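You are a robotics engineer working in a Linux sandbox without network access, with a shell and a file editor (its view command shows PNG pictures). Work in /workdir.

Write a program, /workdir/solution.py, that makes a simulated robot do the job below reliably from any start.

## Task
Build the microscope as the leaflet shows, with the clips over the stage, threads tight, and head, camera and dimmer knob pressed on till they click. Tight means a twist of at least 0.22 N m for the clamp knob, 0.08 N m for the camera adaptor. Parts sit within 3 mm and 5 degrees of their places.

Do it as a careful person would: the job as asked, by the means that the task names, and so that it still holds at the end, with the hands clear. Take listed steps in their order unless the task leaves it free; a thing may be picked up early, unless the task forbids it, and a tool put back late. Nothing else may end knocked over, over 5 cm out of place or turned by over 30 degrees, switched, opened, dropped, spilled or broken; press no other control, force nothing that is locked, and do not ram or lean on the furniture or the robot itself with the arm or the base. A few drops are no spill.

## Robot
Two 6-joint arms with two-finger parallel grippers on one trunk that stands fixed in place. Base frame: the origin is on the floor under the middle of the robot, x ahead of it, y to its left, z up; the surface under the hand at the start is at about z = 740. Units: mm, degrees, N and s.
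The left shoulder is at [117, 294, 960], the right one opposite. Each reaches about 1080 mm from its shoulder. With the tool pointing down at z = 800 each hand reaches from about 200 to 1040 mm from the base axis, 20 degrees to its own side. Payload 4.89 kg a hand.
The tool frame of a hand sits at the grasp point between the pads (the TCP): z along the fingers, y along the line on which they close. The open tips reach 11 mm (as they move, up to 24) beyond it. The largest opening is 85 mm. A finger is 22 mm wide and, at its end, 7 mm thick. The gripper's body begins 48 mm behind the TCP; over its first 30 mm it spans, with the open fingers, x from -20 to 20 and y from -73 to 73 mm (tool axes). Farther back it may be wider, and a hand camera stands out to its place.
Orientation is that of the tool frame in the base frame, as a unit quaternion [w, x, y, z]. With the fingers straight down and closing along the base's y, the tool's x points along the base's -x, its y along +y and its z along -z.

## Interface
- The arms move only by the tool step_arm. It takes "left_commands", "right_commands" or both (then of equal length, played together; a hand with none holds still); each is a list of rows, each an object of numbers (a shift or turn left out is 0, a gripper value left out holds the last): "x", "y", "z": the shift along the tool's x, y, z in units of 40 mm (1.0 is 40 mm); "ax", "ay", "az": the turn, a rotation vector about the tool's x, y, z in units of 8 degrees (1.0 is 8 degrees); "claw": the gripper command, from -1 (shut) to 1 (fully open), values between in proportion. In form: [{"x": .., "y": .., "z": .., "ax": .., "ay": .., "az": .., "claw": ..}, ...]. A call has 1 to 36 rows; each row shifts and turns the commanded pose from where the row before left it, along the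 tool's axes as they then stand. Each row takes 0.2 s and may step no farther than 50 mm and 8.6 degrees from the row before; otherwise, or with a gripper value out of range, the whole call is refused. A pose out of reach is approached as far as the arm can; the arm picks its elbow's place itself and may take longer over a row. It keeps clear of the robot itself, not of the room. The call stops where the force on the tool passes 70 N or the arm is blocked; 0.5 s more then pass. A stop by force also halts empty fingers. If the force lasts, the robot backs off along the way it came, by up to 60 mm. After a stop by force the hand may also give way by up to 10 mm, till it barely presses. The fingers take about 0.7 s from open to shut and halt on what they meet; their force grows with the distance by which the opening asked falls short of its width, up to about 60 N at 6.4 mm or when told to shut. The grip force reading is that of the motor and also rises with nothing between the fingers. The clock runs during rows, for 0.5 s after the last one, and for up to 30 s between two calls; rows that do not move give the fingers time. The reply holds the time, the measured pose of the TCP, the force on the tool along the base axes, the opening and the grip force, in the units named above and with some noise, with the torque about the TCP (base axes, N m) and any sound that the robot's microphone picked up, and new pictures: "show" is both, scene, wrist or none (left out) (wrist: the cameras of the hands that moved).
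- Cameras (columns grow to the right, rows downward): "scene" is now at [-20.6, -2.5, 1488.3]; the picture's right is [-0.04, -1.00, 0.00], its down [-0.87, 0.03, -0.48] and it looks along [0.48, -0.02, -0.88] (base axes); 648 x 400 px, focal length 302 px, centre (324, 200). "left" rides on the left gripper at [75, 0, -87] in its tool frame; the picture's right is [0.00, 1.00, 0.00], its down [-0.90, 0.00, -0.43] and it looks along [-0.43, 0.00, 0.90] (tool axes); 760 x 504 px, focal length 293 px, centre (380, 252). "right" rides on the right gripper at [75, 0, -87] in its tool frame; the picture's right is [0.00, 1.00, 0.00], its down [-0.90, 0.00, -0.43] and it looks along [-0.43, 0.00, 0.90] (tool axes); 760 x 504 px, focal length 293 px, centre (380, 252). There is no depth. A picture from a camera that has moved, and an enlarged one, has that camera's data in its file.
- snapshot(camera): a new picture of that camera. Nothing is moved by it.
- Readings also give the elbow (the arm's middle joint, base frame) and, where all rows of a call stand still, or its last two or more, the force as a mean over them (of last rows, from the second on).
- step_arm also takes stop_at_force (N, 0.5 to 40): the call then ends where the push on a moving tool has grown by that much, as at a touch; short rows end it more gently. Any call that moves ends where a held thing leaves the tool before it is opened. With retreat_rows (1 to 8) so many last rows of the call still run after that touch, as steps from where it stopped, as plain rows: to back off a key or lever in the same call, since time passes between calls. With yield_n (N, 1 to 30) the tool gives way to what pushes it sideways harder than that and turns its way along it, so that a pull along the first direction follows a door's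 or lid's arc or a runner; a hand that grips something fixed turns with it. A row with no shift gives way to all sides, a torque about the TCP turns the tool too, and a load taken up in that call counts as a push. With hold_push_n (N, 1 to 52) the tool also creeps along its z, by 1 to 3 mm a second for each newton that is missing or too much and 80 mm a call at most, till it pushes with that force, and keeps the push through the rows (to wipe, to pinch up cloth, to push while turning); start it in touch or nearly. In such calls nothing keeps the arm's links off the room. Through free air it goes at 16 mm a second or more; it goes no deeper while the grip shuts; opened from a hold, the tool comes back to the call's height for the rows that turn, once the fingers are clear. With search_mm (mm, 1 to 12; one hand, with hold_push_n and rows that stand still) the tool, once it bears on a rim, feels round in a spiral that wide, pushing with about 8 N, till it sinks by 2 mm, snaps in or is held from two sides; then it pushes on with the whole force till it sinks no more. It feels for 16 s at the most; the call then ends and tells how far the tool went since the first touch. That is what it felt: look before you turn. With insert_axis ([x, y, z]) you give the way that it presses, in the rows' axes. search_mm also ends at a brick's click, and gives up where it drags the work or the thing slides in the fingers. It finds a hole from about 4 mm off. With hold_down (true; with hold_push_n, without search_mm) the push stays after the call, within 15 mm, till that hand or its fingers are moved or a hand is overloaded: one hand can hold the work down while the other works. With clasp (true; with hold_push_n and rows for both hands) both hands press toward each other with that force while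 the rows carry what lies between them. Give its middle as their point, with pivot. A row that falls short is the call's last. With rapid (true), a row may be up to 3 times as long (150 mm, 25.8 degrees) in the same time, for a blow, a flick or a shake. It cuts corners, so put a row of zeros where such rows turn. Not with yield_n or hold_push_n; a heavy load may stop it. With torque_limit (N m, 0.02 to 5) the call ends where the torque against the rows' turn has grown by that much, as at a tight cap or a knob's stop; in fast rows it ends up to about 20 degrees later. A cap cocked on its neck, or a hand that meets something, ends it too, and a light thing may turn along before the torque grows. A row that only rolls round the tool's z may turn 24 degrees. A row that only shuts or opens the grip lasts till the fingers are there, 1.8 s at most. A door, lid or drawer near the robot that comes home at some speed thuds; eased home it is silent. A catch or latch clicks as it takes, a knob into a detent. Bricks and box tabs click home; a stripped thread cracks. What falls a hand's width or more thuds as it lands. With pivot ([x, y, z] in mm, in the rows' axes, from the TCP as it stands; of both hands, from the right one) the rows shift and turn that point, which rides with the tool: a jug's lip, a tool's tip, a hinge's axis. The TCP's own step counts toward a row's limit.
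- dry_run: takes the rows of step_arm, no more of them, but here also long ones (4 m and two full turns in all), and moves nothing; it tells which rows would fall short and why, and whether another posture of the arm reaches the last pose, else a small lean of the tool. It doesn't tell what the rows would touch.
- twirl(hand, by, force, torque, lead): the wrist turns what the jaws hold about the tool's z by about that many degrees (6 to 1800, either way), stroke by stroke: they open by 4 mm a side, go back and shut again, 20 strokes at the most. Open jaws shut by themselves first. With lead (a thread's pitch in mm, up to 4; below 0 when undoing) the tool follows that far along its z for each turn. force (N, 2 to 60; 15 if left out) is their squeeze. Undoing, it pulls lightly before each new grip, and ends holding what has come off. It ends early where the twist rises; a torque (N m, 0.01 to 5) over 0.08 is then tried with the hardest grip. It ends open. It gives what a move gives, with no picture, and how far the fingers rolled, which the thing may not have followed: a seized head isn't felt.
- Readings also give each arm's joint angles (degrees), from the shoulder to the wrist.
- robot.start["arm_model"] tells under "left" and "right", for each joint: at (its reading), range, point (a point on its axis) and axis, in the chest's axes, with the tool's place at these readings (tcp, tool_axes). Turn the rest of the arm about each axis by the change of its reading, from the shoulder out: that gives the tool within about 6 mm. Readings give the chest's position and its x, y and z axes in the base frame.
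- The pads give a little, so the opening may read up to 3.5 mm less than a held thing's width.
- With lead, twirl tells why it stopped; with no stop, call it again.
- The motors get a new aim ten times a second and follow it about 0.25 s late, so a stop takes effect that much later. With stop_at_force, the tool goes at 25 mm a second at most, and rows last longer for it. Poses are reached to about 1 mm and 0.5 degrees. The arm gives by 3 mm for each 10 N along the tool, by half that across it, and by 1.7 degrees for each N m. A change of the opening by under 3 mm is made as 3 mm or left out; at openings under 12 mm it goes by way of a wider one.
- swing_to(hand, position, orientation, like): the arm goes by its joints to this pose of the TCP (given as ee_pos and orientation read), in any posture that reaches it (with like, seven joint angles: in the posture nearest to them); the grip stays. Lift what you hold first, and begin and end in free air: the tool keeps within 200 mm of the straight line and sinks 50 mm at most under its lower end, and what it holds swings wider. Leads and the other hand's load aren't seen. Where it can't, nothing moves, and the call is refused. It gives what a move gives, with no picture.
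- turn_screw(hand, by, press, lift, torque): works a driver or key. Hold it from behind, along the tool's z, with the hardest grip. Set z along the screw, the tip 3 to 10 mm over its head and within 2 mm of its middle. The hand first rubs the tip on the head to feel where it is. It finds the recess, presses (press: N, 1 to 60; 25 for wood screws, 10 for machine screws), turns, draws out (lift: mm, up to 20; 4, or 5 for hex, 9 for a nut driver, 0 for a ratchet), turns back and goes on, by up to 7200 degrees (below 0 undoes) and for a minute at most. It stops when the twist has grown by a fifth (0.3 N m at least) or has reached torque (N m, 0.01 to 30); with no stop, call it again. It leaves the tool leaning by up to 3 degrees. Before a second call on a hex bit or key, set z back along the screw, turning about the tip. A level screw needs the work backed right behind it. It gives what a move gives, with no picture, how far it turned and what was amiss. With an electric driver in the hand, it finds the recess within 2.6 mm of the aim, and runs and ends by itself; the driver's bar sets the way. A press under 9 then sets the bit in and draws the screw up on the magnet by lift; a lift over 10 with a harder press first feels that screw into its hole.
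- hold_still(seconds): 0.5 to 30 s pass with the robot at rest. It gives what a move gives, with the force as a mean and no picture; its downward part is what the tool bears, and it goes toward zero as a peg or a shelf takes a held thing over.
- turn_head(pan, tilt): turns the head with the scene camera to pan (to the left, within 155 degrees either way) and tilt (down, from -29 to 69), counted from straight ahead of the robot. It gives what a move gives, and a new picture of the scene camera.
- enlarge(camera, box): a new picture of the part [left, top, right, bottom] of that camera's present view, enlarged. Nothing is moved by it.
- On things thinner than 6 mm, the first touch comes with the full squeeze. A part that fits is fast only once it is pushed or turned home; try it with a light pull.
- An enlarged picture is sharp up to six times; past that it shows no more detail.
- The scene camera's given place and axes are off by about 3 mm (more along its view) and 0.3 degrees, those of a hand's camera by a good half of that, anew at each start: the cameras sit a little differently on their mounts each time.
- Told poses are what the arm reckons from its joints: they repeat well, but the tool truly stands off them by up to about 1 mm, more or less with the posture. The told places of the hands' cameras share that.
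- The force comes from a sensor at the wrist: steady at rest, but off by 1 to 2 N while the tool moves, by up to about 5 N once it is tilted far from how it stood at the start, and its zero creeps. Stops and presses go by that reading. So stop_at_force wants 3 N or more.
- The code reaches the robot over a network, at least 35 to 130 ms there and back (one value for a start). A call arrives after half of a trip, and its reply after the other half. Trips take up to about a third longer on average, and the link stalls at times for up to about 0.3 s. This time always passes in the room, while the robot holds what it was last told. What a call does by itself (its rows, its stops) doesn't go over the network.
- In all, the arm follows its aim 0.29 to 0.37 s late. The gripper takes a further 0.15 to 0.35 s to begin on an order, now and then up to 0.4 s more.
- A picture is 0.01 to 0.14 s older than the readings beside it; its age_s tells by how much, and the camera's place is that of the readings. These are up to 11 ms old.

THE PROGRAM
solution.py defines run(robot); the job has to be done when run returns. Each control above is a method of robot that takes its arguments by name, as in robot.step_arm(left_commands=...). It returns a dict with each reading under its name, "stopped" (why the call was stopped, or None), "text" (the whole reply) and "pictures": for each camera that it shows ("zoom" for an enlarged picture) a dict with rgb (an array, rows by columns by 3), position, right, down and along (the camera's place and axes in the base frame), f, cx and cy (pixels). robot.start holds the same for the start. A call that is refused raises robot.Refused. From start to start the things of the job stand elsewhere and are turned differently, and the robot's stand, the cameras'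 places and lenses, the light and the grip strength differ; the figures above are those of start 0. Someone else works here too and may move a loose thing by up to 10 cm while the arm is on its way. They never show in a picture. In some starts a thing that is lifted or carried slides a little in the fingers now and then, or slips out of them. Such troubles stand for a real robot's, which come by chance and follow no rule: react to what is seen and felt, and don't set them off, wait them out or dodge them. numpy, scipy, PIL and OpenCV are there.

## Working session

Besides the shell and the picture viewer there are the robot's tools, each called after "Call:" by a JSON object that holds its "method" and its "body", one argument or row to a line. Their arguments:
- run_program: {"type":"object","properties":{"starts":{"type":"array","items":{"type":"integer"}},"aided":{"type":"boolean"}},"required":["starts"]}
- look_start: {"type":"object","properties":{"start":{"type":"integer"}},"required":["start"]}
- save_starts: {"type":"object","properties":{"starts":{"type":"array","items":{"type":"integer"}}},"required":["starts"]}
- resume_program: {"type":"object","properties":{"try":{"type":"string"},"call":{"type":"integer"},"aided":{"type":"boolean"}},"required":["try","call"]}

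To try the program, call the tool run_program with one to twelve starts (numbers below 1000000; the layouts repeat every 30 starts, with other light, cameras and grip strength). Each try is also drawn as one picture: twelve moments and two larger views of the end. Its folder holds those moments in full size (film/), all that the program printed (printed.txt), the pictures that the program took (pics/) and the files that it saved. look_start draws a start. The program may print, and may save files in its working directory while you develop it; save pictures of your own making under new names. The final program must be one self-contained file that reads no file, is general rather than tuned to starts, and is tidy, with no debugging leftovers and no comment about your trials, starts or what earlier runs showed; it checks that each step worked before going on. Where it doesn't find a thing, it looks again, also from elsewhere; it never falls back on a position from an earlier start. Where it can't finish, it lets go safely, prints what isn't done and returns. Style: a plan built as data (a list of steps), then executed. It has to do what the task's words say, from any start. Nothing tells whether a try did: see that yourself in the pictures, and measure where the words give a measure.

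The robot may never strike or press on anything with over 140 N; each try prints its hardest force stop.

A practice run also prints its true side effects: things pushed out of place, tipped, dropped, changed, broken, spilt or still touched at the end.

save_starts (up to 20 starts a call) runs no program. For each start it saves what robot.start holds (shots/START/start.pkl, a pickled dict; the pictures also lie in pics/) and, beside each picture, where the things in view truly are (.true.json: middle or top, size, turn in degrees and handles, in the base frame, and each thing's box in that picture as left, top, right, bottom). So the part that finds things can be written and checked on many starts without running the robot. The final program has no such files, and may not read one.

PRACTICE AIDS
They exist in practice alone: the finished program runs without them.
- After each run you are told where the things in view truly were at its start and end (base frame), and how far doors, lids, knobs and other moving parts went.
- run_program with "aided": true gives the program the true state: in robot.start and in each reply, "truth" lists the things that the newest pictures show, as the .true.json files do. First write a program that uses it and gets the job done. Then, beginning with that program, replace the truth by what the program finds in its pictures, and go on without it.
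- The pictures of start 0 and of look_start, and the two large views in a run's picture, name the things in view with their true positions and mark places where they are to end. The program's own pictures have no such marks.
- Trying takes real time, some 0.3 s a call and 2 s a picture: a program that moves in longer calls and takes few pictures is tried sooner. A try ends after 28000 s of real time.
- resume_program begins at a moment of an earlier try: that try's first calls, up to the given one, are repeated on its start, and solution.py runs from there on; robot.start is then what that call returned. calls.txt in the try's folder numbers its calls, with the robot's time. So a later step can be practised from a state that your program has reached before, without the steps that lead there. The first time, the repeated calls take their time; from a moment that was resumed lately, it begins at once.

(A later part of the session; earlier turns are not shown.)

```bash
cd /workdir && cat src/f_find.py
```

```text
# ---------------------------------------------------------------------------
# Finding things: guessed poses are scored against colours and edges in many pictures
# ---------------------------------------------------------------------------

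# The looks of the materials beside the mat's: material, share, then the mean and the spread of
# log brightness, log red / green, log blue / green and log roughness.
LOOKS = np.array([
    (BLACK, 0.19, -1.16, 0.13, -0.07, 1.31, 0.29, 0.05, 0.04, 0.55),
    (BLACK, 0.12, -0.79, 0.08, -0.03, 2.42, 0.32, 0.06, 0.05, 0.38),
    (BLACK, 0.64, -0.75, 0.24, -0.16, 1.35, 0.29, 0.03, 0.03, 0.72),
    (BLACK, 0.05, -0.49, 0.30, -0.46, 2.81, 0.39, 0.04, 0.14, 0.29),
    (GREY, 0.13, -0.89, 0.13, -0.07, 1.90, 0.40, 0.05, 0.04, 0.58),
    (GREY, 0.50, -0.47, 0.23, -0.15, 0.49, 0.15, 0.02, 0.02, 0.26),
    (GREY, 0.37, -0.55, 0.22, -0.14, 1.79, 0.30, 0.03, 0.03, 0.60),
    (GLASS, 0.33, -1.11, 0.21, -0.11, 1.77, 0.50, 0.05, 0.07, 0.70),
    (GLASS, 0.67, -0.83, 0.14, -0.00, 0.74, 0.13, 0.06, 0.05, 0.39),
    (WHITE, 0.41, 0.16, 0.25, -0.22, 1.53, 0.33, 0.03, 0.03, 0.70),
    (WHITE, 0.07, -0.19, 0.19, -0.14, 1.77, 0.28, 0.04, 0.04, 0.77),
    (WHITE, 0.52, 0.44, 0.26, -0.22, 0.30, 0.11, 0.02, 0.02, 0.22),
    (STEEL, 0.11, -0.41, 0.01, -0.00, 1.33, 0.18, 0.03, 0.03, 0.47),
    (STEEL, 0.27, -0.05, 0.26, -0.20, 1.17, 0.14, 0.03, 0.03, 0.56),
    (STEEL, 0.07, -0.47, 0.06, -0.03, 2.20, 0.23, 0.04, 0.03, 0.45),
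    (STEEL, 0.10, -0.20, 0.14, -0.09, 1.92, 0.16, 0.04, 0.03, 0.52),
    (STEEL, 0.10, -0.35, 0.20, -0.13, 2.05, 0.45, 0.03, 0.03, 0.61),
    (STEEL, 0.34, 0.18, 0.25, -0.18, 2.12, 0.35, 0.03, 0.03, 0.54),
    (RED, 0.58, -0.34, 1.19, -0.22, 0.42, 0.16, 0.14, 0.03, 0.22),
    (RED, 0.42, -0.60, 1.08, -0.19, 1.67, 0.32, 0.24, 0.08, 0.51),
    (BLUE, 0.16, -0.57, -0.12, 0.23, 2.01, 0.27, 0.08, 0.08, 0.41),
    (BLUE, 0.58, -0.53, -0.30, 0.34, 1.68, 0.29, 0.06, 0.06, 0.57),
    (BLUE, 0.27, -0.97, -0.48, 0.49, 1.47, 0.18, 0.09, 0.06, 0.59),
    (BRASS, 0.56, -0.44, 0.51, -1.13, 0.80, 0.26, 0.03, 0.05, 0.54),
    (BRASS, 0.44, -0.50, 0.39, -0.79, 2.37, 0.40, 0.11, 0.25, 0.37),
    (YELLOW, 1.00, -0.02, 0.44, -1.14, 1.28, 0.14, 0.03, 0.19, 0.95),
    (ORANGE, 1.00, -0.22, 0.80, -0.82, 1.63, 0.17, 0.06, 0.17, 0.57),
    (MAT, 0.19, -0.17, 0.01, -0.01, 0.71, 0.15, 0.02, 0.02, 0.30),
    (MAT, 0.73, 0.04, -0.01, -0.00, 0.30, 0.11, 0.02, 0.02, 0.17),
    (MAT, 0.02, -0.48, 0.06, -0.04, 1.95, 0.45, 0.04, 0.03, 0.41),
    (MAT, 0.05, -0.42, 0.03, -0.02, 1.37, 0.27, 0.03, 0.03, 0.50),
    (MAT, 0.01, -0.04, 0.24, -0.21, 1.80, 0.27, 0.06, 0.07, 0.46),
    (TABLE, 0.83, 0.39, 0.28, -0.27, 0.20, 0.14, 0.02, 0.02, 0.15),
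    (TABLE, 0.09, 0.12, 0.29, -0.27, 0.84, 0.20, 0.02, 0.02, 0.42),
    (TABLE, 0.04, -0.86, 0.27, -0.18, 0.57, 0.28, 0.03, 0.03, 0.29),
    (TABLE, 0.04, -0.37, 0.28, -0.25, 2.15, 0.48, 0.04, 0.04, 0.71),
])

FAR = 1 << 24
EDGE_BINS = 8


def edge_bins(right, down):
    return np.round(np.arctan2(down, right) * (EDGE_BINS / math.pi)).astype(np.int32) % EDGE_BINS


def mat_coloured(tones):
    r, g, b = np.moveaxis(tones, -1, 0)
    return (b - r > 0.25) & (b - r < 0.9) & (g - r > 0.1) & (b - g < 0.4) & (b > 4)


class Evidence:
    """One view, at about a pixel a millimetre: what each pixel may be, and what is known to be there."""

    def __init__(self, view, level):
        self.view = view
        ray = view.T[:3, :3] @ unit([*(view.size / 2 - view.centre), view.f])
        depth = (view.eye[2] - level) / max(-ray[2], 0.3)
        self.zoom = float(np.clip(1.2 * depth / view.f, 0.2, 1.0))
        rgb = cv2.resize(view.rgb, None, fx=self.zoom, fy=self.zoom, interpolation=cv2.INTER_AREA)
        self.height, self.width = rgb.shape[:2]
        self.covers = {}
        self.assume([])
        self.screened = self.known < FAR
        self.tones = cv2.GaussianBlur(np.log(rgb.astype(np.float32) + 12), (0, 0), 0.6)
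        self._read_edges()
        self._read_colours()

    def _read_edges(self):
        dx, dy = (cv2.Sobel(self.tones, cv2.CV_32F, *order, scale=1 / 8) for order in ((1, 0), (0, 1)))
        xx, xy, yy = (cv2.GaussianBlur((a * b).mean(2), (0, 0), 0.6) for a, b in ((dx, dx), (dx, dy), (dy, dy)))
        self.slope = np.sqrt(xx + yy)
        self.grain = 0.012 + 1.5 * float(np.percentile(self.slope, 30))
        ridge = np.clip(5 * self.slope / (cv2.dilate(self.slope, np.ones((3, 3))) + 1e-6) - 3.2, 0, 1)
        self.edges = np.zeros((self.height, self.width, EDGE_BINS), np.int8)
        for k in range(EDGE_BINS):
            twice = 2 * math.pi * k / EDGE_BINS
            across = np.maximum((yy - xx) * math.cos(twice) - 2 * xy * math.sin(twice) - 0.65 * (xx + yy), 0)
            strength = cv2.GaussianBlur(ridge * across / (across + 0.5 * self.grain ** 2), (0, 0), 1.1)
            self.edges[..., k] = 20 * (np.minimum(2.2 * strength, 1.3) - 0.35 - cv2.blur(strength, (15, 15)))

    def features(self):
        mat = mat_coloured(self.tones) & ~self.screened
        camera = self.view.camera
        if mat.mean() > 0.1 or camera.tint is None:
            camera.tint = np.median(self.tones[mat if mat.any() else ~mat], axis=0)
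        r, g, b = np.moveaxis(self.tones - camera.tint, -1, 0)
        return np.stack([(r + g + b) / 3, r - g, b - g, np.log(1 + self.slope / self.grain)], -1)

    def _read_colours(self):
        features = np.ascontiguousarray(np.moveaxis(self.features(), -1, 0))
        likelihood = np.full((OTHER + 1, self.height, self.width), 0.004, np.float32)
        for material, share, *look in LOOKS:
            mean, width = np.array(look, np.float32).reshape(2, 4)
            near = 1 / (1 + sum(((f - m) / w) ** 2 for f, m, w in zip(features, mean, width)) / 8)
            likelihood[int(material)] += float(share / (30 * width.prod())) * (near * near * near) ** 2
        likelihood[STEEL] += 0.02 + 0.1 * likelihood[[BLACK, GREY]].sum(0)      # it mirrors what is round it
        self.colours = (10 * np.log(likelihood)).astype(np.int8).reshape(OTHER + 1, -1)
        self.clutter = self.colours.max(0) - 30

    def pixels(self, points):
        pixels, depth = self.view.project(points)
        return (pixels + 0.5) * self.zoom, depth

    def cells(self, pixels):
        """Flat indices of pixels, and which lie in the picture."""
        u, v = pixels[..., 0], pixels[..., 1]
        inside = (u >= 0) & (u < self.width) & (v >= 0) & (v < self.height)
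        return np.where(inside, v.astype(np.int32) * self.width + u.astype(np.int32), 0), inside

    def _silhouette(self, body):
        covered = np.zeros((self.height, self.width), np.uint8)
        for _, hull in body.shape.hulls:
            corners = apply(inverse(self.view.T) @ body.T, hull)
            ahead, behind = corners[corners[:, 2] >= 5], corners[corners[:, 2] < 5]
            if len(ahead):
                cuts = ahead[:, None] + (behind - ahead[:, None]) * (
                    (5 - ahead[:, None, 2:]) / (behind[:, 2:] - ahead[:, None, 2:]))
                pixels = self.pixels(apply(self.view.T, np.concatenate([ahead, cuts.reshape(-1, 3)])))[0]
                cv2.fillConvexPoly(covered, cv2.convexHull(pixels.clip(-3e4, 3e4).astype(np.int32)), 1)
        return covered

    def _cover(self, body):
        """The cells that a thing covers, its depth and material there, and the cells on its edges."""
        shape, material = body.shape, int(body.shape.materials[0])
        none = np.zeros(0, np.int32)
        if material == OTHER:
            return np.flatnonzero(cv2.dilate(self._silhouette(body), np.ones((7, 7)))).astype(np.int32), OTHER, none, 0
        if shape.spacing > 3:
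            cells, values = np.flatnonzero(self._silhouette(body)), FAR + material
        else:
            pixels, depth = self.pixels(apply(body.T, shape.points))
            cells, inside = self.cells(pixels)
            if not inside.any():
                return none, 0, none, 0
            layer = np.full(self.height * self.width, FAR, np.float32)
            np.minimum.at(layer, cells[inside], (16 * depth.round() + shape.materials)[inside])
            width = int(1.2 * shape.spacing * self.zoom * self.view.f / depth.mean()) // 2 * 2 + 3
            layer = cv2.erode(layer.reshape(self.height, -1), np.ones((width, width))).ravel()
            cells = np.flatnonzero(layer < FAR)
            values = layer[cells].astype(np.int32)
        chosen = shape.outline(apply(inverse(body.T), self.view.eye), int(10 * shape.radius), RNG)
        ends = [self.pixels(apply(body.T, shape.edges[chosen] + side * shape.ways[chosen]))[0] for side in (-0.7, 0.7)]
        lines, bins = np.stack(ends, 1).clip(-3e4, 3e4).astype(np.int32), edge_bins(*(ends[1] - ends[0]).T)
        used = np.zeros(self.height * self.width, np.uint8)
        for k in set(bins):
            alike = sum(1 << (int(k) + more) % EDGE_BINS for more in (-1, 0, 1))
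            used |= cv2.polylines(np.zeros((self.height, self.width), np.uint8), lines[bins == k], False, alike,
                                  4 if shape.spacing < 3 else 6).ravel()
        return cells.astype(np.int32), values, np.flatnonzero(used).astype(np.int32), used[used > 0]

    def assume(self, bodies):
        """Take these things as known: they account for the colours and edges where they are."""
        self.known = np.full(self.height * self.width, FAR + OTHER, np.int32).reshape(self.height, -1)
        self.used = np.zeros(self.known.size, np.uint8)
        known = self.known.ravel()
        for body in [*self.view.screens, *bodies]:
            key = (body.shape, body.T.tobytes())
            if key not in self.covers:
                self.covers[key] = self._cover(body)
            cells, values, edges, directions = self.covers[key]
            known[cells] = np.minimum(known[cells], values)
            self.used[edges] |= directions

    def odds(self, cells, materials):
        """How much better the materials suit these pixels than what is known to be there."""
        behind = self.known.ravel()[cells] & 15
        rival = np.maximum(self.colours[behind, cells], self.clutter[cells]).astype(np.int16)
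        odds = self.colours[materials, cells] - rival
        return np.maximum(odds, -30) * np.where(behind == OTHER, np.float32(0), np.float32(0.1))

    def rays(self, cells):
        pixels = np.column_stack([cells % self.width, cells // self.width]) / self.zoom
        return np.column_stack([(pixels - self.view.centre) / self.view.f, np.ones(len(cells))]) @ self.view.T[:3, :3].T

    def oddness(self, points):
        """How little the pixels at these points look like what is known there, and which are in sight."""
        pixels, depth = self.pixels(points)
        cells, shown = self.cells(pixels)
        shown &= (self.known.ravel()[cells] >> 4) > depth - 6
        odds = np.max([self.odds(cells, material) for material in range(MAT)], 0)
        return np.maximum(odds, 0) * shown, shown

    def judge(self, aspects, poses, samples):
        """For each pose: how much of the shape shows, and how well its colours and its edges agree."""
        view, marks = self.view, np.zeros((len(poses), 3), np.float32)
        middles = poses[:, :3, :3] @ aspects.shape.middle + poses[:, :3, 3]
        pixels, depth = view.project(middles)
        near = np.flatnonzero(view.inside(pixels, -0.5 * aspects.shape.radius * view.f / depth[:, None]) & (depth > 20))
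        if not len(near):
            return marks
        toward = unit(view.eye - middles[near])
        index = aspects.nearest((toward[:, None] @ poses[near, :3, :3])[:, 0])
        lens = np.array([[view.f, 0, view.centre[0] + 0.5], [0, view.f, view.centre[1] + 0.5], [0, 0, 1 / self.zoom]])
        P = (self.zoom * lens @ inverse(view.T)[:3] @ poses[near]).astype(np.float32)
        seen = P[:, :, :3] @ aspects.points[index, :, :, :samples].reshape(len(near), 3, -1) + P[:, :, 3:]
        u, v, depth = seen.reshape(len(near), 3, 3, samples).transpose(1, 2, 0, 3)
        depth = np.maximum(depth, 1)
        u, v = u / depth, v / depth
        cells, shown = self.cells(np.stack([u[:2], v[:2]], -1))
        shown &= (self.known.ravel()[cells] >> 4) > depth[:2] - 6
        bins = edge_bins(u[2] - u[1], v[2] - v[1])
        edges = self.edges.reshape(-1, EDGE_BINS)[cells[1], bins]
        edges = np.where((self.used[cells[1]] >> bins) & 1, np.minimum(edges, 0), edges)
        marks[near, 0] = shown[0].mean(1)
        marks[near, 1] = (self.odds(cells[0], aspects.materials[index, :samples]) * shown[0]).mean(1) * aspects.area[index]
        marks[near, 2] = (edges * shown[1]).mean(1) / 20 * aspects.length[index]
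        return marks


class Aspects:
    """Samples of the surface and the edges of a shape that show from each of many directions."""
    COUNT, SAMPLES = 160, 80
    _heights = np.linspace(-1, 1, COUNT)
    DIRECTIONS = np.column_stack([np.sqrt(1 - _heights ** 2) * np.cos(2.39996 * np.arange(COUNT)),
                                  np.sqrt(1 - _heights ** 2) * np.sin(2.39996 * np.arange(COUNT)), _heights])

    def __init__(self, shape):
        self.shape = shape
        self.points = np.zeros((self.COUNT, 3, 3, self.SAMPLES), np.float32)    # xyz of surface, edge, a step along it
        self.materials = np.zeros((self.COUNT, self.SAMPLES), np.int8)
        self.area, self.length = np.zeros((2, self.COUNT))

    def nearest(self, directions):
        index = np.argmax(directions @ self.DIRECTIONS.T, axis=1)
        for k in np.unique(index[self.area[index] == 0]):
            self._sample(k)
        return index

    def _sample(self, k):
        shape, toward = self.shape, self.DIRECTIONS[k]
        eye = shape.middle + (300 + 2 * shape.radius) * toward
        areas = shape.areas * np.maximum(shape.normals @ toward, 0)
        chosen = spread(areas, 2 * self.SAMPLES, RNG)
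        seen = ~shape.hides(shape.points[chosen] + 0.3 * shape.normals[chosen], eye)
        faces = RNG.permutation(chosen[seen][spread(np.ones(seen.sum()), self.SAMPLES, RNG)])
        edges = RNG.permutation(np.resize(shape.outline(eye, self.SAMPLES, RNG), self.SAMPLES))
        self.points[k] = np.stack([shape.points[faces], shape.edges[edges],
                                   shape.edges[edges] + unit(shape.ways[edges])]).transpose(2, 0, 1)
        self.materials[k] = shape.materials[faces]
        self.area[k] = areas.sum() * seen.mean()
        self.length[k] = 2 * shape.radius + 4 * math.sqrt(self.area[k])


aspects_of = cache(Aspects)


def without(items, others):
    items = list(items)
    for other in others:
        items.remove(other)
    return items


class Ground:
    """The heights of the tops that things can lie on."""
    CELLS, CELL = 900, 2.0

    def __init__(self, bodies):
        tops = [body for body in bodies if body.shape.materials[0] != OTHER]
        self.level = min(body.bounds[1][2] for body in tops)
        self.heights = np.full((self.CELLS, self.CELLS), self.level, np.float32)
        for body in tops:
            for _, hull in body.shape.hulls:
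                corners = apply(body.T, hull)
                if corners[:, 2].max() < self.level + 40:
                    covered = cv2.fillConvexPoly(np.zeros(self.heights.shape, np.uint8),
                                                 cv2.convexHull(np.stack(self._cells(corners)[::-1], 1)), 1)
                    covered = cv2.erode(covered, np.ones((3, 3))) > 0
                    self.heights[covered] = np.maximum(self.heights[covered], corners[:, 2].max())

    def _cells(self, points):
        return tuple((points[..., k] / self.CELL + self.CELLS / 2).astype(np.int32).clip(0, self.CELLS - 1)
                     for k in (0, 1))

    def under(self, points):
        return self.heights[self._cells(points)]

    def float_of(self, shape, poses):
        """How high above the ground the shape is at each pose."""
        points = apply(poses.astype(np.float32), shape.feet)
        return (points[..., 2] - self.under(points)).min(1)


@dataclass(eq=False)
class Guess:
    body: Body
    score: float
    merit: float        # the score for each view that shows it, against what a clear one gives
    views: float


class Search:
    """Looks for shapes in a set of views."""
    EDGE_WORTH = 22.0       # square millimetres of colour that a millimetre of edge is worth
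    POOR, FAIR, SURE = 0.05, 0.2, 0.5      # merits

    def __init__(self, views, furniture):
        self.ground = Ground(furniture)
        self.evidence = [Evidence(view, self.ground.level) for view in views]
        self.assume(furniture)

    def assume(self, bodies):
        for evidence in self.evidence:
            evidence.assume(bodies)

    def marks(self, shape, poses, samples=Aspects.SAMPLES):
        shown, colour, edges = sum(evidence.judge(aspects_of(shape), poses, samples) for evidence in self.evidence).T
        return colour + self.EDGE_WORTH * edges, shown

    def rate(self, body, ceiling=math.inf):
        score, shown = (float(v[0]) for v in self.marks(body.shape, body.T[None]))
        score = min(score, ceiling)
        aspects = aspects_of(body.shape)
        index = aspects.nearest(body.T[2:3, :3])[0]
        clear = 3 * aspects.area[index] + 0.8 * self.EDGE_WORTH * aspects.length[index]
        return Guess(body, score, float(score / (clear * max(shown, 0.5))), shown)

    def spots(self, middle, within, count):
        """Places near the ground where something lies that isn't accounted for, the plainest first."""
        steps = np.arange(-within, within, 3.0)
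        points = np.stack([*np.meshgrid(middle[0] + steps, middle[1] + steps), np.zeros((len(steps),) * 2)], -1)
        points[..., 2] = self.ground.under(points) + 6
        odd, shown = sum(np.array(evidence.oddness(points), np.float32) for evidence in self.evidence)
        odd = ndimage.gaussian_filter(np.maximum(odd / (shown + 0.7) - 0.6, 0), 2.5)
        peaks = (odd == ndimage.maximum_filter(odd, 9)) & (odd > 0.05)
        return points[peaks][np.argsort(-odd[peaks])[:count]]

    def _seeds(self, materials, near, within):
        """For each material, an eye and a ray through a pixel that has its looks and isn't accounted for."""
        points = near + RNG.uniform(-within, within, (int(np.clip(10 * within ** 2, 0, 30000)), 3)) * (1, 1, 0)
        points[:, 2] = self.ground.under(points) + RNG.uniform(0, 30, len(points))
        sights = [evidence.cells(evidence.pixels(points)[0]) for evidence in self.evidence]
        eyes, rays = np.zeros((2, len(materials), 3))
        for material in set(materials):
            weights = [np.maximum(evidence.odds(cells, material) - 0.5, 0) ** 2 * inside + 1e-6 * inside + 1e-12
                       for evidence, (cells, inside) in zip(self.evidence, sights)]
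            these = RNG.permutation(np.flatnonzero(materials == material))
            views, picks = np.divmod(spread(np.concatenate(weights), len(these), RNG), len(points))
            for k in set(views):
                eyes[these[views == k]] = self.evidence[k].view.eye
                rays[these[views == k]] = self.evidence[k].rays(sights[k][0][picks[views == k]])
        return eyes, rays

    def _proposals(self, shape, count, near, within):
        """Poses at rest that put a piece of the shape on a pixel of that piece's colour."""
        poses = RNG.choice(shape.rests, count)
        poses[RNG.random(count) < (0.4 if shape.tips else 1)] = np.eye(4)
        spins = Rotation.from_rotvec(RNG.uniform(0, 2 * math.pi, (count, 1)) * Z)
        tilts = Rotation.from_rotvec(RNG.normal(0, 0.4, (count, 3)) * (RNG.random((count, 1)) < 0.4 * shape.tips))
        poses[:, :3, :3] = (tilts * spins).as_matrix() @ poses[:, :3, :3]
        aspects = aspects_of(shape)
        index, sample = aspects.nearest(poses[:, 2, :3]), RNG.integers(aspects.SAMPLES, size=count)
        offsets = (poses[:, :3, :3] @ aspects.points[index, :, 0, sample, None])[..., 0]
        eyes, rays = self._seeds(aspects.materials[index, sample], near, within)
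        poses[:, 2, 3] = self.ground.level + 8 - (poses[:, 2, :3] @ shape.feet.T).min(1)
        for _ in range(2):
            along = (poses[:, 2, 3] + offsets[:, 2] - eyes[:, 2]) / np.minimum(rays[:, 2], -0.05)
            poses[:, :3, 3] = eyes + rays * along[:, None] - offsets
            poses[:, 2, 3] -= self.ground.float_of(shape, poses)
        return poses

    def _vary(self, shape, poses, reach):
        """Poses near these: shifted, spun, rolled or tipped, and again about on the ground."""
        count = len(poses)
        size = reach * RNG.choice([0.3, 0.6, 1.2], (count, 1))
        tip, spin, roll, settle = (RNG.random((count, 4)) < (0.3 * shape.tips, 0.6, 0.2, 0.6)).T
        turns = RNG.normal(size=(count, 3)) * np.column_stack([tip, tip, spin])
        turns += RNG.normal(size=(count, 1)) * poses[:, :3, 2] * roll[:, None]
        R = Rotation.from_rotvec(1.5 * turns * size / shape.radius).as_matrix()
        middles = poses[:, :3, :3] @ shape.middle + poses[:, :3, 3]
        varied = poses.copy()
        varied[:, :3, :3] = R @ poses[:, :3, :3]
        varied[:, :3, 3] = middles + 0.7 * size * RNG.normal(size=(count, 3)) - varied[:, :3, :3] @ shape.middle
        afloat = self.ground.float_of(shape, varied)
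        varied[:, 2, 3] -= np.where(settle, afloat, np.minimum(afloat + 6, 0))
        return varied

    def _distinct(self, shape, poses, scores, count):
        """The best poses, few at any one place."""
        middles = poses[:, :3, :3] @ shape.middle + poses[:, :3, 3]
        scores, chosen = scores.astype(float), []
        for _ in range(count):
            best = int(np.argmax(scores))
            chosen.append(best)
            near = np.linalg.norm(middles - middles[best], axis=1) < 0.6 * shape.radius
            alike = near & (poses[:, :3, 2] @ poses[best, :3, 2] > 0.8) & (
                (shape.symmetry != 360) | (poses[:, :3, 0] @ poses[best, :3, 0] > 0.7))
            scores[near] -= 0.12 * np.abs(scores[near])
            scores[alike] = -1e12
        return poses[chosen]

    def climb(self, shape, poses, reaches, brood, samples=Aspects.SAMPLES):
        """Improve each pose by small chance steps; poses that float or stand on their heads count less."""
        for reach in reaches:
            broods = self._vary(shape, np.repeat(poses, brood, 0), reach).reshape(len(poses), brood, 4, 4)
            broods[:, 0] = poses
            flat = broods.reshape(-1, 4, 4)
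            scores = self.marks(shape, flat, samples)[0]
            doubt = 0.015 * np.maximum(self.ground.float_of(shape, flat) - 1, 0) + 0.04 * (1 - flat[:, 2, 2]) ** 2
            scores = (scores - doubt * np.abs(scores)).reshape(len(poses), brood)
            poses = broods[np.arange(len(poses)), scores.argmax(1)]
        return poses, scores.max(1)

    def guesses(self, shape, near, within):
        """Where the shape may be, the likeliest first."""
        wide = within > 60
        poses = self._proposals(shape, 3000 if wide else 2000, near, within)
        scores = self.marks(shape, poses, 16)[0]
        stride = 0.2 * shape.radius + 2
        for count, reaches, brood, samples in ((48 if wide else 30, np.geomspace(stride, 0.5 * stride, 4), 12, 24),
                                               (14 if wide else 10, np.geomspace(0.7 * stride, 2, 6), 16, 48),
                                               (5 if wide else 4, np.geomspace(3, 0.8, 8), 20, 80)):
            poses, scores = self.climb(shape, self._distinct(shape, poses, scores, count), reaches, brood, samples)
        return [self.rate(Body(shape, poses[k]), scores[k]) for k in np.argsort(-scores)]

    def polish(self, body):
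        """The best pose near the body's own, its quarter turns and its nearest level rest."""
        shape = body.shape
        rests = np.concatenate([np.eye(4)[None], shape.rests])
        rest = rests[np.argmax(rests[:, 2, :3] @ body.T[2, :3])]
        starts = [body.T, turned(body.T, align(body.T[:3, :3] @ rest[2, :3], Z), body.middle)]
        if shape.symmetry == 360:
            starts += [body.T @ turn(Z, spin) for spin in (90, 180, 270)]
        poses, scores = self.climb(shape, np.array(starts * 2), np.geomspace(5, 2, 5), 16, 48)
        poses, scores = self.climb(shape, poses[np.argsort(-scores)[:3]], np.geomspace(3, 0.7, 9), 24)
        guess = self.rate(Body(shape, poses[scores.argmax()]), scores.max())
        if guess.merit < self.SURE:
            fit = fit_edges(shape, guess.body.T, [evidence.view for evidence in self.evidence], reach=3.5, most=80)
            guess = max(guess, self.rate(Body(shape, fit.T)), key=lambda guess: guess.score)
        return guess

    def _settle(self, pool, wanted, known):
        """Take guesses from the pool, best first, each against what the earlier ones leave."""
        taken, wanted = [], list(wanted)
        while True:
            pool = [guess for guess in pool if guess.body.shape in wanted and guess.merit > self.POOR
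                    and guess.views > 0.25 * min(len(self.evidence), 5)]
            if not pool:
                return taken
            best = max(pool, key=lambda guess: guess.score * min(guess.merit, 0.9))
            taken.append(self.polish(best.body))
            wanted.remove(best.body.shape)
            self.assume(known + [guess.body for guess in taken])
            pool = [guess if not guess.body.near(best.body, 30) else self.rate(guess.body, guess.score)
                    for guess in pool if guess is not best and not guess.body.overlaps(best.body)]

    def find(self, shapes, known, middle, within):
        """Guesses for as many of the shapes as show among the known things."""
        sure, doubtful = [], []
        for attempt in range(6):
            wanted = without(shapes, [guess.body.shape for guess in sure])
            bodies = known + [guess.body for guess in sure]
            self.assume(bodies)
            places = [(middle, within)] if attempt in (0, 3) or len(wanted) > 6 and attempt < 3 else [
                (spot, 25) for spot in self.spots(middle, within, len(wanted) + attempt)]
            pool = [self.rate(guess.body, guess.score) for guess in doubtful] + [
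                guess for shape in dict.fromkeys(wanted) for place in places for guess in self.guesses(shape, *place)]
            taken = self._settle([guess for guess in pool if not any(map(guess.body.overlaps, bodies))], wanted, bodies)
            missing = without(wanted, [guess.body.shape for guess in taken if guess.merit > self.SURE])
            largest = max([shape.areas.sum() for shape in missing], default=0)
            firm = [guess for guess in taken if guess.merit > self.SURE and 2.2 * guess.body.shape.areas.sum() > largest]
            sure, doubtful = sure + firm, without(taken, firm)
            if len(taken) == len(wanted) and (not doubtful or attempt >= 1 and len(wanted) <= 6 and min(g.merit for g in taken) > self.FAIR):
                break
        return sure + doubtful
```

```bash
cd /workdir && cat src/g_motion.py src/h_bench.py
```

```text
# ---------------------------------------------------------------------------
# Moving the arms
# ---------------------------------------------------------------------------

ROW_SHIFT, ROW_TURN, MOST_ROWS = 47.0, 8.2, 36


class Trouble(Exception):
    """Something did not go as planned; the message says what."""


class Dropped(Trouble):
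    """The hand has lost what it held."""


def pointing(yaw, lean=0.0, position=(0, 0, 0)):
    """A tool pose with the fingers down, leaning toward where its camera looks."""
    return frame(-Z, bearing(yaw + 90), position) @ turn(Y, -lean)


def line(A, B):
    return lambda fractions: between(A, B, fractions)


def row_lengths(poses):
    """The steps between poses, in rows at full speed."""
    shifts = np.linalg.norm(np.diff(poses[:, :3, 3], axis=0), axis=1)
    turns = np.linalg.norm(rotvec(poses[:-1, :3, :3].transpose(0, 2, 1) @ poses[1:, :3, :3]), axis=1)
    return np.maximum(shifts / ROW_SHIFT, turns / ROW_TURN) + 1e-6


def sampled(leg):
    """Fractions along a leg of a way, close enough together to check it."""
    return np.linspace(0, 1, 3 + math.ceil(4 * row_lengths(leg(np.linspace(0, 1, 9))).sum()))


def paced(leg, fractions, room):
    """The poses of a leg's rows: slow near things and at both ends."""
    lengths = row_lengths(leg(fractions))
    gone = np.cumsum(lengths) - lengths / 2
    speed = np.clip(ndimage.minimum_filter1d(room, 7)[1:] / 35, 0.25, 1.0)
    speed = np.minimum(speed, 0.3 + 0.6 * np.minimum(gone, lengths.sum() - gone))
    time = np.concatenate([[0], np.cumsum(lengths / speed)])
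    return list(leg(np.interp(np.linspace(0, time[-1], math.ceil(time[-1]) + 1)[1:], time, fractions)))


def hand_room(poses, opening, bodies, load=None, far=35.0):
    """How far the gripper and its load are from the bodies at each pose."""
    points, radii = hand_skin(round(opening))
    if load is not None:
        points, radii = np.concatenate([points, load.skin]), np.concatenate([radii, np.zeros(len(load.shape.skin))])
    return clearance(apply(poses.astype(np.float32), points), radii, bodies, far)


class Arm:
    def __init__(self, rig, side, chain):
        self.rig, self.side, self.chain = rig, side, chain
        self.sign = 1 if side == "left" else -1
        self.aim = self.tool
        self.parking = pointing(0, 0, (340, 400 * self.sign, 1150))
        self.load = None        # the held part and its pose in the tool's frame
        picture = rig.state["pictures"][side]
        self.camera = Camera(side, picture, inverse(self.tool))

    def read(self, key):
        return np.array(self.rig.state[f"{self.side}_{key}"], float)

    @property
    def tool(self):
        return pose(Rotation.from_quat(np.roll(self.read("orientation"), -1)).as_matrix(), self.read("ee_pos"))

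    @property
    def opening(self):
        return float(np.clip(self.read("opening"), 0, WIDEST))

    @property
    def other(self):
        return next(arm for arm in self.rig.arms if arm is not self)

    @property
    def parked(self):
        return gap(self.aim, self.parking)[0] < 5

    def bodies(self, as_parked=False):
        if as_parked:
            return self.chain.bodies(self.joints(self.parking[None])[0]) + hand_parts(WIDEST, self.parking)
        return self.chain.bodies(self.read("joint angles")[self.chain.moving]) + hand_parts(self.opening, self.tool)

    def joints(self, poses):
        return self.chain.solve(poses)[0]

    def elbow_room(self, poses, bodies, far=35.0, alone=False):
        """How far the arm is from the things, the other arm and itself at each pose; -99 where out of reach."""
        q, reached = self.chain.solve(poses)
        room = np.full(len(poses), -99.0)
        if reached.any():
            poses, balls = poses[reached], self.chain.balls(q[reached])
            other, moving = self.other.bodies(as_parked=alone), self.chain.ball_joints > 0
            room[reached] = np.minimum.reduce([
                clearance(balls[:, moving], self.chain.ball_radii[moving] + 10, [*bodies, *other], far),
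                clearance(apply(poses, HAND_BALLS[:, :3]), HAND_BALLS[:, 3] + 10, other, far),
                self.chain.self_clearance(balls, poses) - 15])
        return room

    def room(self, poses, opening=None):
        """How far hand, arm and load are from everything else at each pose."""
        room = self.elbow_room(poses, self.rig.bodies)
        some = room > -99
        if some.any():
            room[some] = np.minimum(room[some], hand_room(
                poses[some], self.opening if opening is None else opening, [*self.rig.bodies, *self.rig.stand], self.load))
        return room

    def play(self, poses, opening=None, wait=0, **options):
        """Send the tool through poses, one a row; then wait so many rows."""
        rows = []
        for T in poses:
            step = inverse(self.aim) @ T
            rows.append(dict(zip(("x", "y", "z", "ax", "ay", "az"),
                                 map(float, [*step[:3, 3] / 40, *rotvec(step) / 8]))))
            self.aim = T
        rows += [{} for _ in range(wait)]
        if opening is not None:
            rows[0]["claw"] = float(np.clip(2 * opening / WIDEST - 1, -1, 1))
        held = self.opening
        for first in range(0, len(rows), MOST_ROWS):
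            reply = self.rig.call("step_arm", **{f"{self.side}_commands": rows[first:first + MOST_ROWS]}, **options)
            if reply["stopped"]:
                break
        if reply["stopped"] or options.keys() & {"hold_push_n", "yield_n"} or gap(self.tool, self.aim)[0] > 3:
            self.aim = self.tool
        if self.load is not None and opening is None and self.opening < held - 4:
            raise Dropped(f"the {self.load.shape.name} slipped out of the {self.side} hand")
        return reply

    def slide(self, goal, speed=50.0, **options):
        """Go straight to a pose at so many mm a second."""
        shifts, turns = gap(self.aim, goal)
        count = max(1, math.ceil(max(shifts / min(0.2 * speed, ROW_SHIFT), turns / min(0.1 * speed, ROW_TURN))))
        return self.play(between(self.aim, goal, np.arange(1, count + 1) / count), **options)

    def ease(self, goal, speed=25.0, **options):
        """Slide on to a pose, making up for what the tool now lags behind its aim."""
        return self.slide(self.aim @ inverse(self.tool) @ goal, speed, **options)

    def grip(self, opening):
        self.play([], opening, wait=3)
        return self.opening

    def _swing(self, A, B):
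        q = self.joints(np.array([A, B]))
        return lambda fractions: self.chain.forward(q[0] + np.asarray(fractions)[:, None] * (q[1] - q[0]))

    def _detours(self, start, goal):
        """Stops to try on the way: none, then ever higher above both ends, then to any side as well."""
        yield start, goal
        top = max(start[2, 3], goal[2, 3])
        for rise in (0, 25, 60, 110, 170, 240, 320):
            yield tuple(moved(T, (top + rise - T[2, 3]) * Z) for T in (start, goal))
        for _ in range(25):
            A, B = (moved(T, RNG.uniform(0, 130) * unit(Z - RNG.integers(3) * T[:3, 2])) for T in (start, goal))
            via = between(start, goal, [RNG.uniform()])[0]
            yield A, pointing(heading(-via[:3, 0]), 0, (*via[:2, 3] + RNG.normal(0, 100, 2), top + RNG.uniform(0, 200))), B

    def route(self, goal, opening=None):
        """The rows' poses of a clear way to goal, or None. Near its ends it may pass as close as they are."""
        ends = np.array([self.aim, goal])
        opening = max(self.opening, opening or 0.0)
        room_at_ends = self.room(ends, opening)
        if room_at_ends[1] < 0:
            return None
        for stops in self._detours(*ends):
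            legs = [(line(ends[0], stops[0]), 0.05), *((self._swing(*pair), 0.25) for pair in zip(stops, stops[1:])),
                    (line(stops[-1], goal), 0.05)]
            rows = {}
            for k in sorted(range(len(legs)), key=lambda k: -legs[k][1]):
                leg, widening = legs[k]
                fractions = sampled(leg)
                poses = leg(fractions)
                room = self.room(poses, opening)
                away = np.linalg.norm(poses[:, None, :3, 3] - ends[:, :3, 3], axis=2) + 60 * np.linalg.norm(
                    poses[:, None, :3, :3] - ends[:, :3, :3], axis=(2, 3))
                if (room < np.minimum(18, (np.minimum(0.7 * room_at_ends, room_at_ends - 1) + widening * away).min(1))).any():
                    break
                rows[k] = paced(leg, fractions, room) if max(gap(poses[0], poses[-1])) > 0.05 else []
            else:
                return [T for k in sorted(rows) for T in rows[k]] or [goal]
        return None

    def travel(self, goal, opening=None):
        rows = self.route(goal, opening)
        if rows is None:
            raise Trouble(f"no clear way for the {self.side} hand")
        reply = self.play(rows, opening)
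        if reply["stopped"] or gap(self.tool, goal)[0] > 3:
            raise Trouble(f"the {self.side} hand was held up on its way")

    def park(self):
        if not self.parked:
            self.travel(self.parking)

    def facing(self, point, yaw, lean, distance, row=0.36):
        """The tool pose at which the camera has the point so far off, and so far down its picture."""
        T = pointing(yaw, lean)
        lens = T @ self.camera.seat
        ray = lens[:3, :3] @ unit([0, (row - 0.5) * self.camera.size[1], self.camera.f])
        return moved(T, point - distance * ray - lens[:3, 3])

    def look(self, point, span):
        return self.rig.picture(self.camera, self.tool, point, span)


class Rig:
    """The robot with its arms and cameras; bodies are the things that it keeps clear of."""
    bodies = ()

    def __init__(self, robot):
        self.robot, self.state = robot, dict(robot.start)
        chest = pose(np.array(self.state["chest axes"]).T, self.state["chest position"])
        self.stand = [Body(STAND, chest)]
        self.arms = [Arm(self, side, Chain(self.state["arm_model"][side], chest)) for side in ("left", "right")]
        self.head = Camera("scene", self.state["pictures"]["scene"], np.eye(4))

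    def call(self, control, **arguments):
        reply = getattr(self.robot, control)(**arguments)
        self.state.update(reply)
        return reply

    def face(self, point):
        """Turn the head to a point, and give the picture."""
        way = point - self.head.seat[:3, 3]
        picture = self.call("turn_head", pan=heading(way), tilt=min(angle(way, Z) - 90, 68.0))["pictures"]["scene"]
        self.head.seat = camera_pose(picture)
        return View(picture, self.head, self.screens())

    def screens(self):
        return [body for arm in self.arms for body in arm.bodies()]

    def picture(self, camera, carrier, point, span):
        """An enlarged picture, span mm high, round a point."""
        seen = apply(inverse(carrier @ camera.seat), point)
        size = camera.size
        half = size * np.clip(camera.f * span / max(seen[2], 1) / size[1], 1 / 6, 1) / 2
        middle = np.clip(size / 2 + camera.f * seen[:2] / max(seen[2], 1), half, size - half)
        box = [float(v) for v in (*(middle - half), *(middle + half))]
        return View(self.call("enlarge", camera=camera.name, box=box)["pictures"]["zoom"], camera, self.screens())


# ---------------------------------------------------------------------------
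# Keeping track of what lies on the bench
# ---------------------------------------------------------------------------

TABLE_TOP = 740.0
ON_THE_MAT = {"table": shift(115), "leaflet": shift(79, 90, 10), "wall": shift(-100, 670)}
FITTINGS = ("clip rack", "tube rack", "eyepiece rack", "scrap tray")


def righted(body):
    """A part that is the same upside down is taken to be the right way up."""
    if body.shape.flips and body.T[2, 2] < 0:
        body.T = turned(body.T, turn(body.T[:3, 0], 180), body.middle)
    return body


class Bench(Rig):
    """The robot's picture of the bench: furniture, loose parts and the parts that are built in."""

    def __init__(self, robot):
        super().__init__(robot)
        self.furniture, self.loose, self.built = [], [], {}

    @property
    def bodies(self):
        return [*self.furniture, *self.built.values(), *self.loose]

    @property
    def base(self):
        return self.built["base"]

    @property
    def middle(self):
        return self.furniture[0].T[:3, 3] - 50 * X

    def others(self, part):
        return [body for body in self.bodies if body is not part]

    def tops(self):
        return [*self.furniture, self.base]

    def clear_the_view(self):
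        for arm in self.arms:
            arm.park()

    def _furnish(self, mat):
        self.furniture = [Body(KIT["mat"], mat), *(Body(KIT[name], mat @ T) for name, T in ON_THE_MAT.items())]

    def _mat_in(self, view):
        """The pose of the blue patch that has the size of the mat, if there is one."""
        evidence = Evidence(view, TABLE_TOP)
        blue = cv2.morphologyEx((mat_coloured(evidence.tones) & ~evidence.screened).astype(np.uint8),
                                cv2.MORPH_OPEN, np.ones((2, 2)))
        labels = cv2.connectedComponents(cv2.dilate(blue, np.ones((5, 5))))[1] * blue
        for label in np.argsort(-np.bincount(labels[labels > 0], minlength=1))[:3]:
            rays = evidence.rays(np.flatnonzero(labels == label))
            points = view.eye + rays * ((TABLE_TOP + 10 - view.eye[2]) / rays[:, 2:])
            centre, size, yaw = cv2.minAreaRect(points[:, :2].astype(np.float32))
            if np.allclose(sorted(size), (550, 630), rtol=0.12):
                return shift(*centre, TABLE_TOP) @ turn(Z, wrap(yaw, 90))
        return None

    def find_base(self):
        for arm in self.arms:
            arm.slide(moved(arm.aim, max(0.0, 1150 - arm.aim[2, 3]) * Z), 200)
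        self.clear_the_view()
        for x, y in ((450, 0), (600, 0), (450, 250), (450, -250)):
            view = self.face(np.array([x, y, TABLE_TOP]))
            mat = self._mat_in(view)
            if mat is None:
                continue
            self._furnish(mat)
            views = [view, self.picture(self.head, np.eye(4), self.middle, 480)]
            best = max(Search(views, self.furniture).guesses(KIT["base"], self.middle, 200), key=lambda g: g.score)
            if best.merit > Search.FAIR:
                level = slack((20, 20, 0.5), (0.1, 0.1, 10))
                self.built["base"] = Body(KIT["base"], fit_edges(KIT["base"], best.body.T, views[1:], (), 8, level).T)
                return
        raise Trouble("the microscope's base is not to be seen")

    def viewpoints(self, arm, point, distance, wishes):
        """Tool poses that look at a point, nearest to the wished (yaw, lean) first, with what each costs."""
        choices = [(yaw + more_yaw, lean + more_lean, distance + farther,
                    abs(more_yaw) / 25 + abs(more_lean) / 12 + farther / 30)
                   for yaw, lean in wishes for more_yaw in (0, -25, 25) for more_lean in (0, -12, 12)
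                   for farther in (0, 40, 90)]
        poses = np.array([arm.facing(point, *choice[:3]) for choice in choices])
        return poses, np.array([choice[3] for choice in choices])

    def go_look(self, arm, poses, costs, point, span):
        """A picture of the point from the cheapest of the poses that is clear, or None."""
        order = np.argsort(costs, kind="stable")[:120]
        for T in poses[order][arm.room(poses[order]) > 20][:4]:
            if arm.route(T) is not None:
                arm.travel(T)
                return arm.look(point, span)
        return None

    def calibrate(self):
        """Find how each hand's camera sits, from close pictures of the base from all sides."""
        seen, self.loose = [], [Body(KIT["unseen parts"], self.furniture[1].T)]
        deck = apply(self.base.T, (-15, 0, DECK))
        for arm in self.arms:
            arm.other.park()
            wishes = [(yaw * arm.sign, lean) for yaw, lean in
                      ((-170, 20), (-90, 35), (-90, -20), (0, -20), (20, 15), (90, 30))]
            views = [self.go_look(arm, *self.viewpoints(arm, deck, 190, [wish]), deck, 170) for wish in wishes]
            base = Body(self.base.shape, self.base.T)
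            if fit_mounts([base], [view for view in views if view], [], 8.0) < 0.3:
                raise Trouble(f"the {arm.side} hand's camera doesn't show the base as expected")
            seen.append(base.T)
        mean = between(*seen, [0.5])[0]
        self.base.T = pose(turn(Z, heading(mean[:3, 0]))[:3, :3], mean[:3, 3])

    def survey(self):
        """Pictures of the whole bench: from the head, and from both hands from several sides."""
        self.clear_the_view()
        self.face(self.middle)
        views = [self.picture(self.head, np.eye(4), self.middle + (x, y, 0), 360)
                 for x in (-130, 130) for y in (-240, 240)]
        for arm in self.arms:
            stops = [(-30, 110, -90), (-10, 320, -90), (-130, 300, 0), (-120, 100, 0), (-20, 330, 90), (-20, 120, 90)]
            for x, y, yaw in stops + [(150, 230, 90), (140, 280, -45)] * (arm.side == "right"):
                point = self.middle + (x, y * arm.sign, 20)
                views.append(self.go_look(arm, *self.viewpoints(arm, point, 310, [(yaw * arm.sign, 0)]), point, 330))
            arm.park()
        return [view for view in views if view]

    def _settle_furniture(self, views):
        """With the base known, find how the head's camera sits and where the mat's edges are."""
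        tiles = [view for view in views if view.camera is self.head]
        fit_mounts([], tiles, [], 6.0, fixed=[self.base])
        mat = self.furniture[0]
        mat = moved(mat.T, (self.base.T[2, 3] - 10 - mat.T[2, 3]) * Z)
        level = slack((20, 20, 0.1), (0.02, 0.02, 3))
        self._furnish(fit_edges(KIT["mat"], mat, views, [self.base, self.furniture[2]], 12, level).T)

    def _find_fittings(self, views):
        """Racks and tray stay where they are; the head hides the rack that it stands on."""
        large = [KIT[name] for name in (*FITTINGS, "head", "focus arm", "ring light", "zoom body", "stage plate")]
        for guess in Search(views, self.tops()).find(large, self.tops(), self.middle, 450):
            if guess.body.shape.name in FITTINGS and guess.merit > Search.FAIR:
                self.furniture.append(guess.body)
            elif guess.body.shape.name == "head" and guess.body.T[2, 2] > 0.98:
                yaw = turn(Z, heading(guess.body.T[:3, 0]))
                self.furniture.append(Body(KIT["head rack"], moved(yaw, (*guess.body.T[:2, 3], self.base.T[2, 3]))))

    def take_stock(self, names, views=()):
        """Find the named parts, wherever they lie; those that don't show are left out."""
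        self.loose = [Body(KIT["unseen parts"], self.furniture[1].T)]
        views = [*views, *self.survey()]
        if len(self.furniture) == 1 + len(ON_THE_MAT):
            self._settle_furniture(views)
            self._find_fittings(views)
        fixed, sure = [*self.furniture, *self.built.values()], []
        for attempt in range(3):
            search, within = Search(views, self.tops()), 450 + 100 * attempt
            missing = without([KIT[name] for name in names], [body.shape for body in sure])
            guesses = search.find(missing, fixed + sure, self.middle, within)
            self.loose = sure + [righted(guess.body) for guess in guesses]
            sure += [guess.body for guess in guesses if guess.merit > Search.FAIR + 0.05]
            if len(sure) == len(names) or attempt == 2 or attempt == 1 and len(self.loose) == len(names):
                return
            search.assume(fixed + sure)
            for spot in search.spots(self.middle, within, len(names) - len(sure) + 2 * attempt):
                views += self.look_round(spot, 2, 230, 240)

    def nearest_arm(self, point):
        return self.arms[0] if point[1] > 0 else self.arms[1]

    def look_round(self, point, count, distance, span, arm=None, eyes=(), part=None):
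        """Close pictures of a point from sides that differ from one another and from the given eyes."""
        arm = arm or self.nearest_arm(point)
        arm.other.park()
        poses = np.array([arm.facing(point, yaw, lean, distance + farther) for yaw in range(0, 360, 30)
                          for lean in (-20, 5, 30) for farther in (0, 50)])
        q = arm.joints(poses)
        sights = (poses @ arm.camera.seat)[:, :3, 3] - point
        lines = point + np.linspace(0.12, 1, 12)[:, None] * sights[:, None]
        blocked = clearance(lines, 8.0, self.others(part), 1.0) < 0
        views, eyes = [], list(eyes)
        for _ in range(count):
            alike = sum(np.maximum(45 - np.degrees(np.arccos((unit(sights) @ unit(eye - point)).clip(-1, 1))), 0)
                        for eye in eyes)
            costs = (np.abs(q - arm.joints(arm.aim[None])).max(1) / 60 + np.linalg.norm(sights, axis=1) / 50
                     + 4 * blocked + alike / 6)
            view = self.go_look(arm, poses, costs, point, span)
            if view is not None:
                views.append(view)
                eyes.append(view.eye)
        return views

    def recognise(self, part, views):
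        """Put a loose part where close pictures show it; False if they don't show it about there."""
        search = Search(views, self.tops())
        search.assume(self.others(part))
        guesses = [search.polish(part)]
        for _ in range(1 if guesses[0].merit > Search.SURE else 3):
            guesses += search.guesses(part.shape, part.middle, 25)
        top = max(guess.score for guess in guesses)
        rivals = []
        for guess in sorted(guesses, key=lambda guess: -guess.score):
            if guess.score > (0.7 if guess.merit > Search.FAIR else 0.5) * top and guess.merit > Search.POOR and not any(
                    np.all(np.less(part.shape.apart(righted(guess.body).T, other.T), (3, 12))) for other in rivals):
                rivals.append(righted(guess.body))
        if not rivals:
            return False
        screens = [body for body in self.others(part) if body.near(part, 60)]
        fits = [fit_edges(part.shape, body.T, views, screens, 3.0) for body in rivals[:6]]
        rated = [search.rate(Body(part.shape, fit.T)) for fit in fits]
        fit, guess = max(zip(fits, rated), key=lambda pair: pair[0].support * pair[1].score * (3.5 + pair[0].T[2, 2]))
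        if guess.merit < 0.12 or fit.support < 0.18:
            return False
        part.T = fit.T
        return True
```

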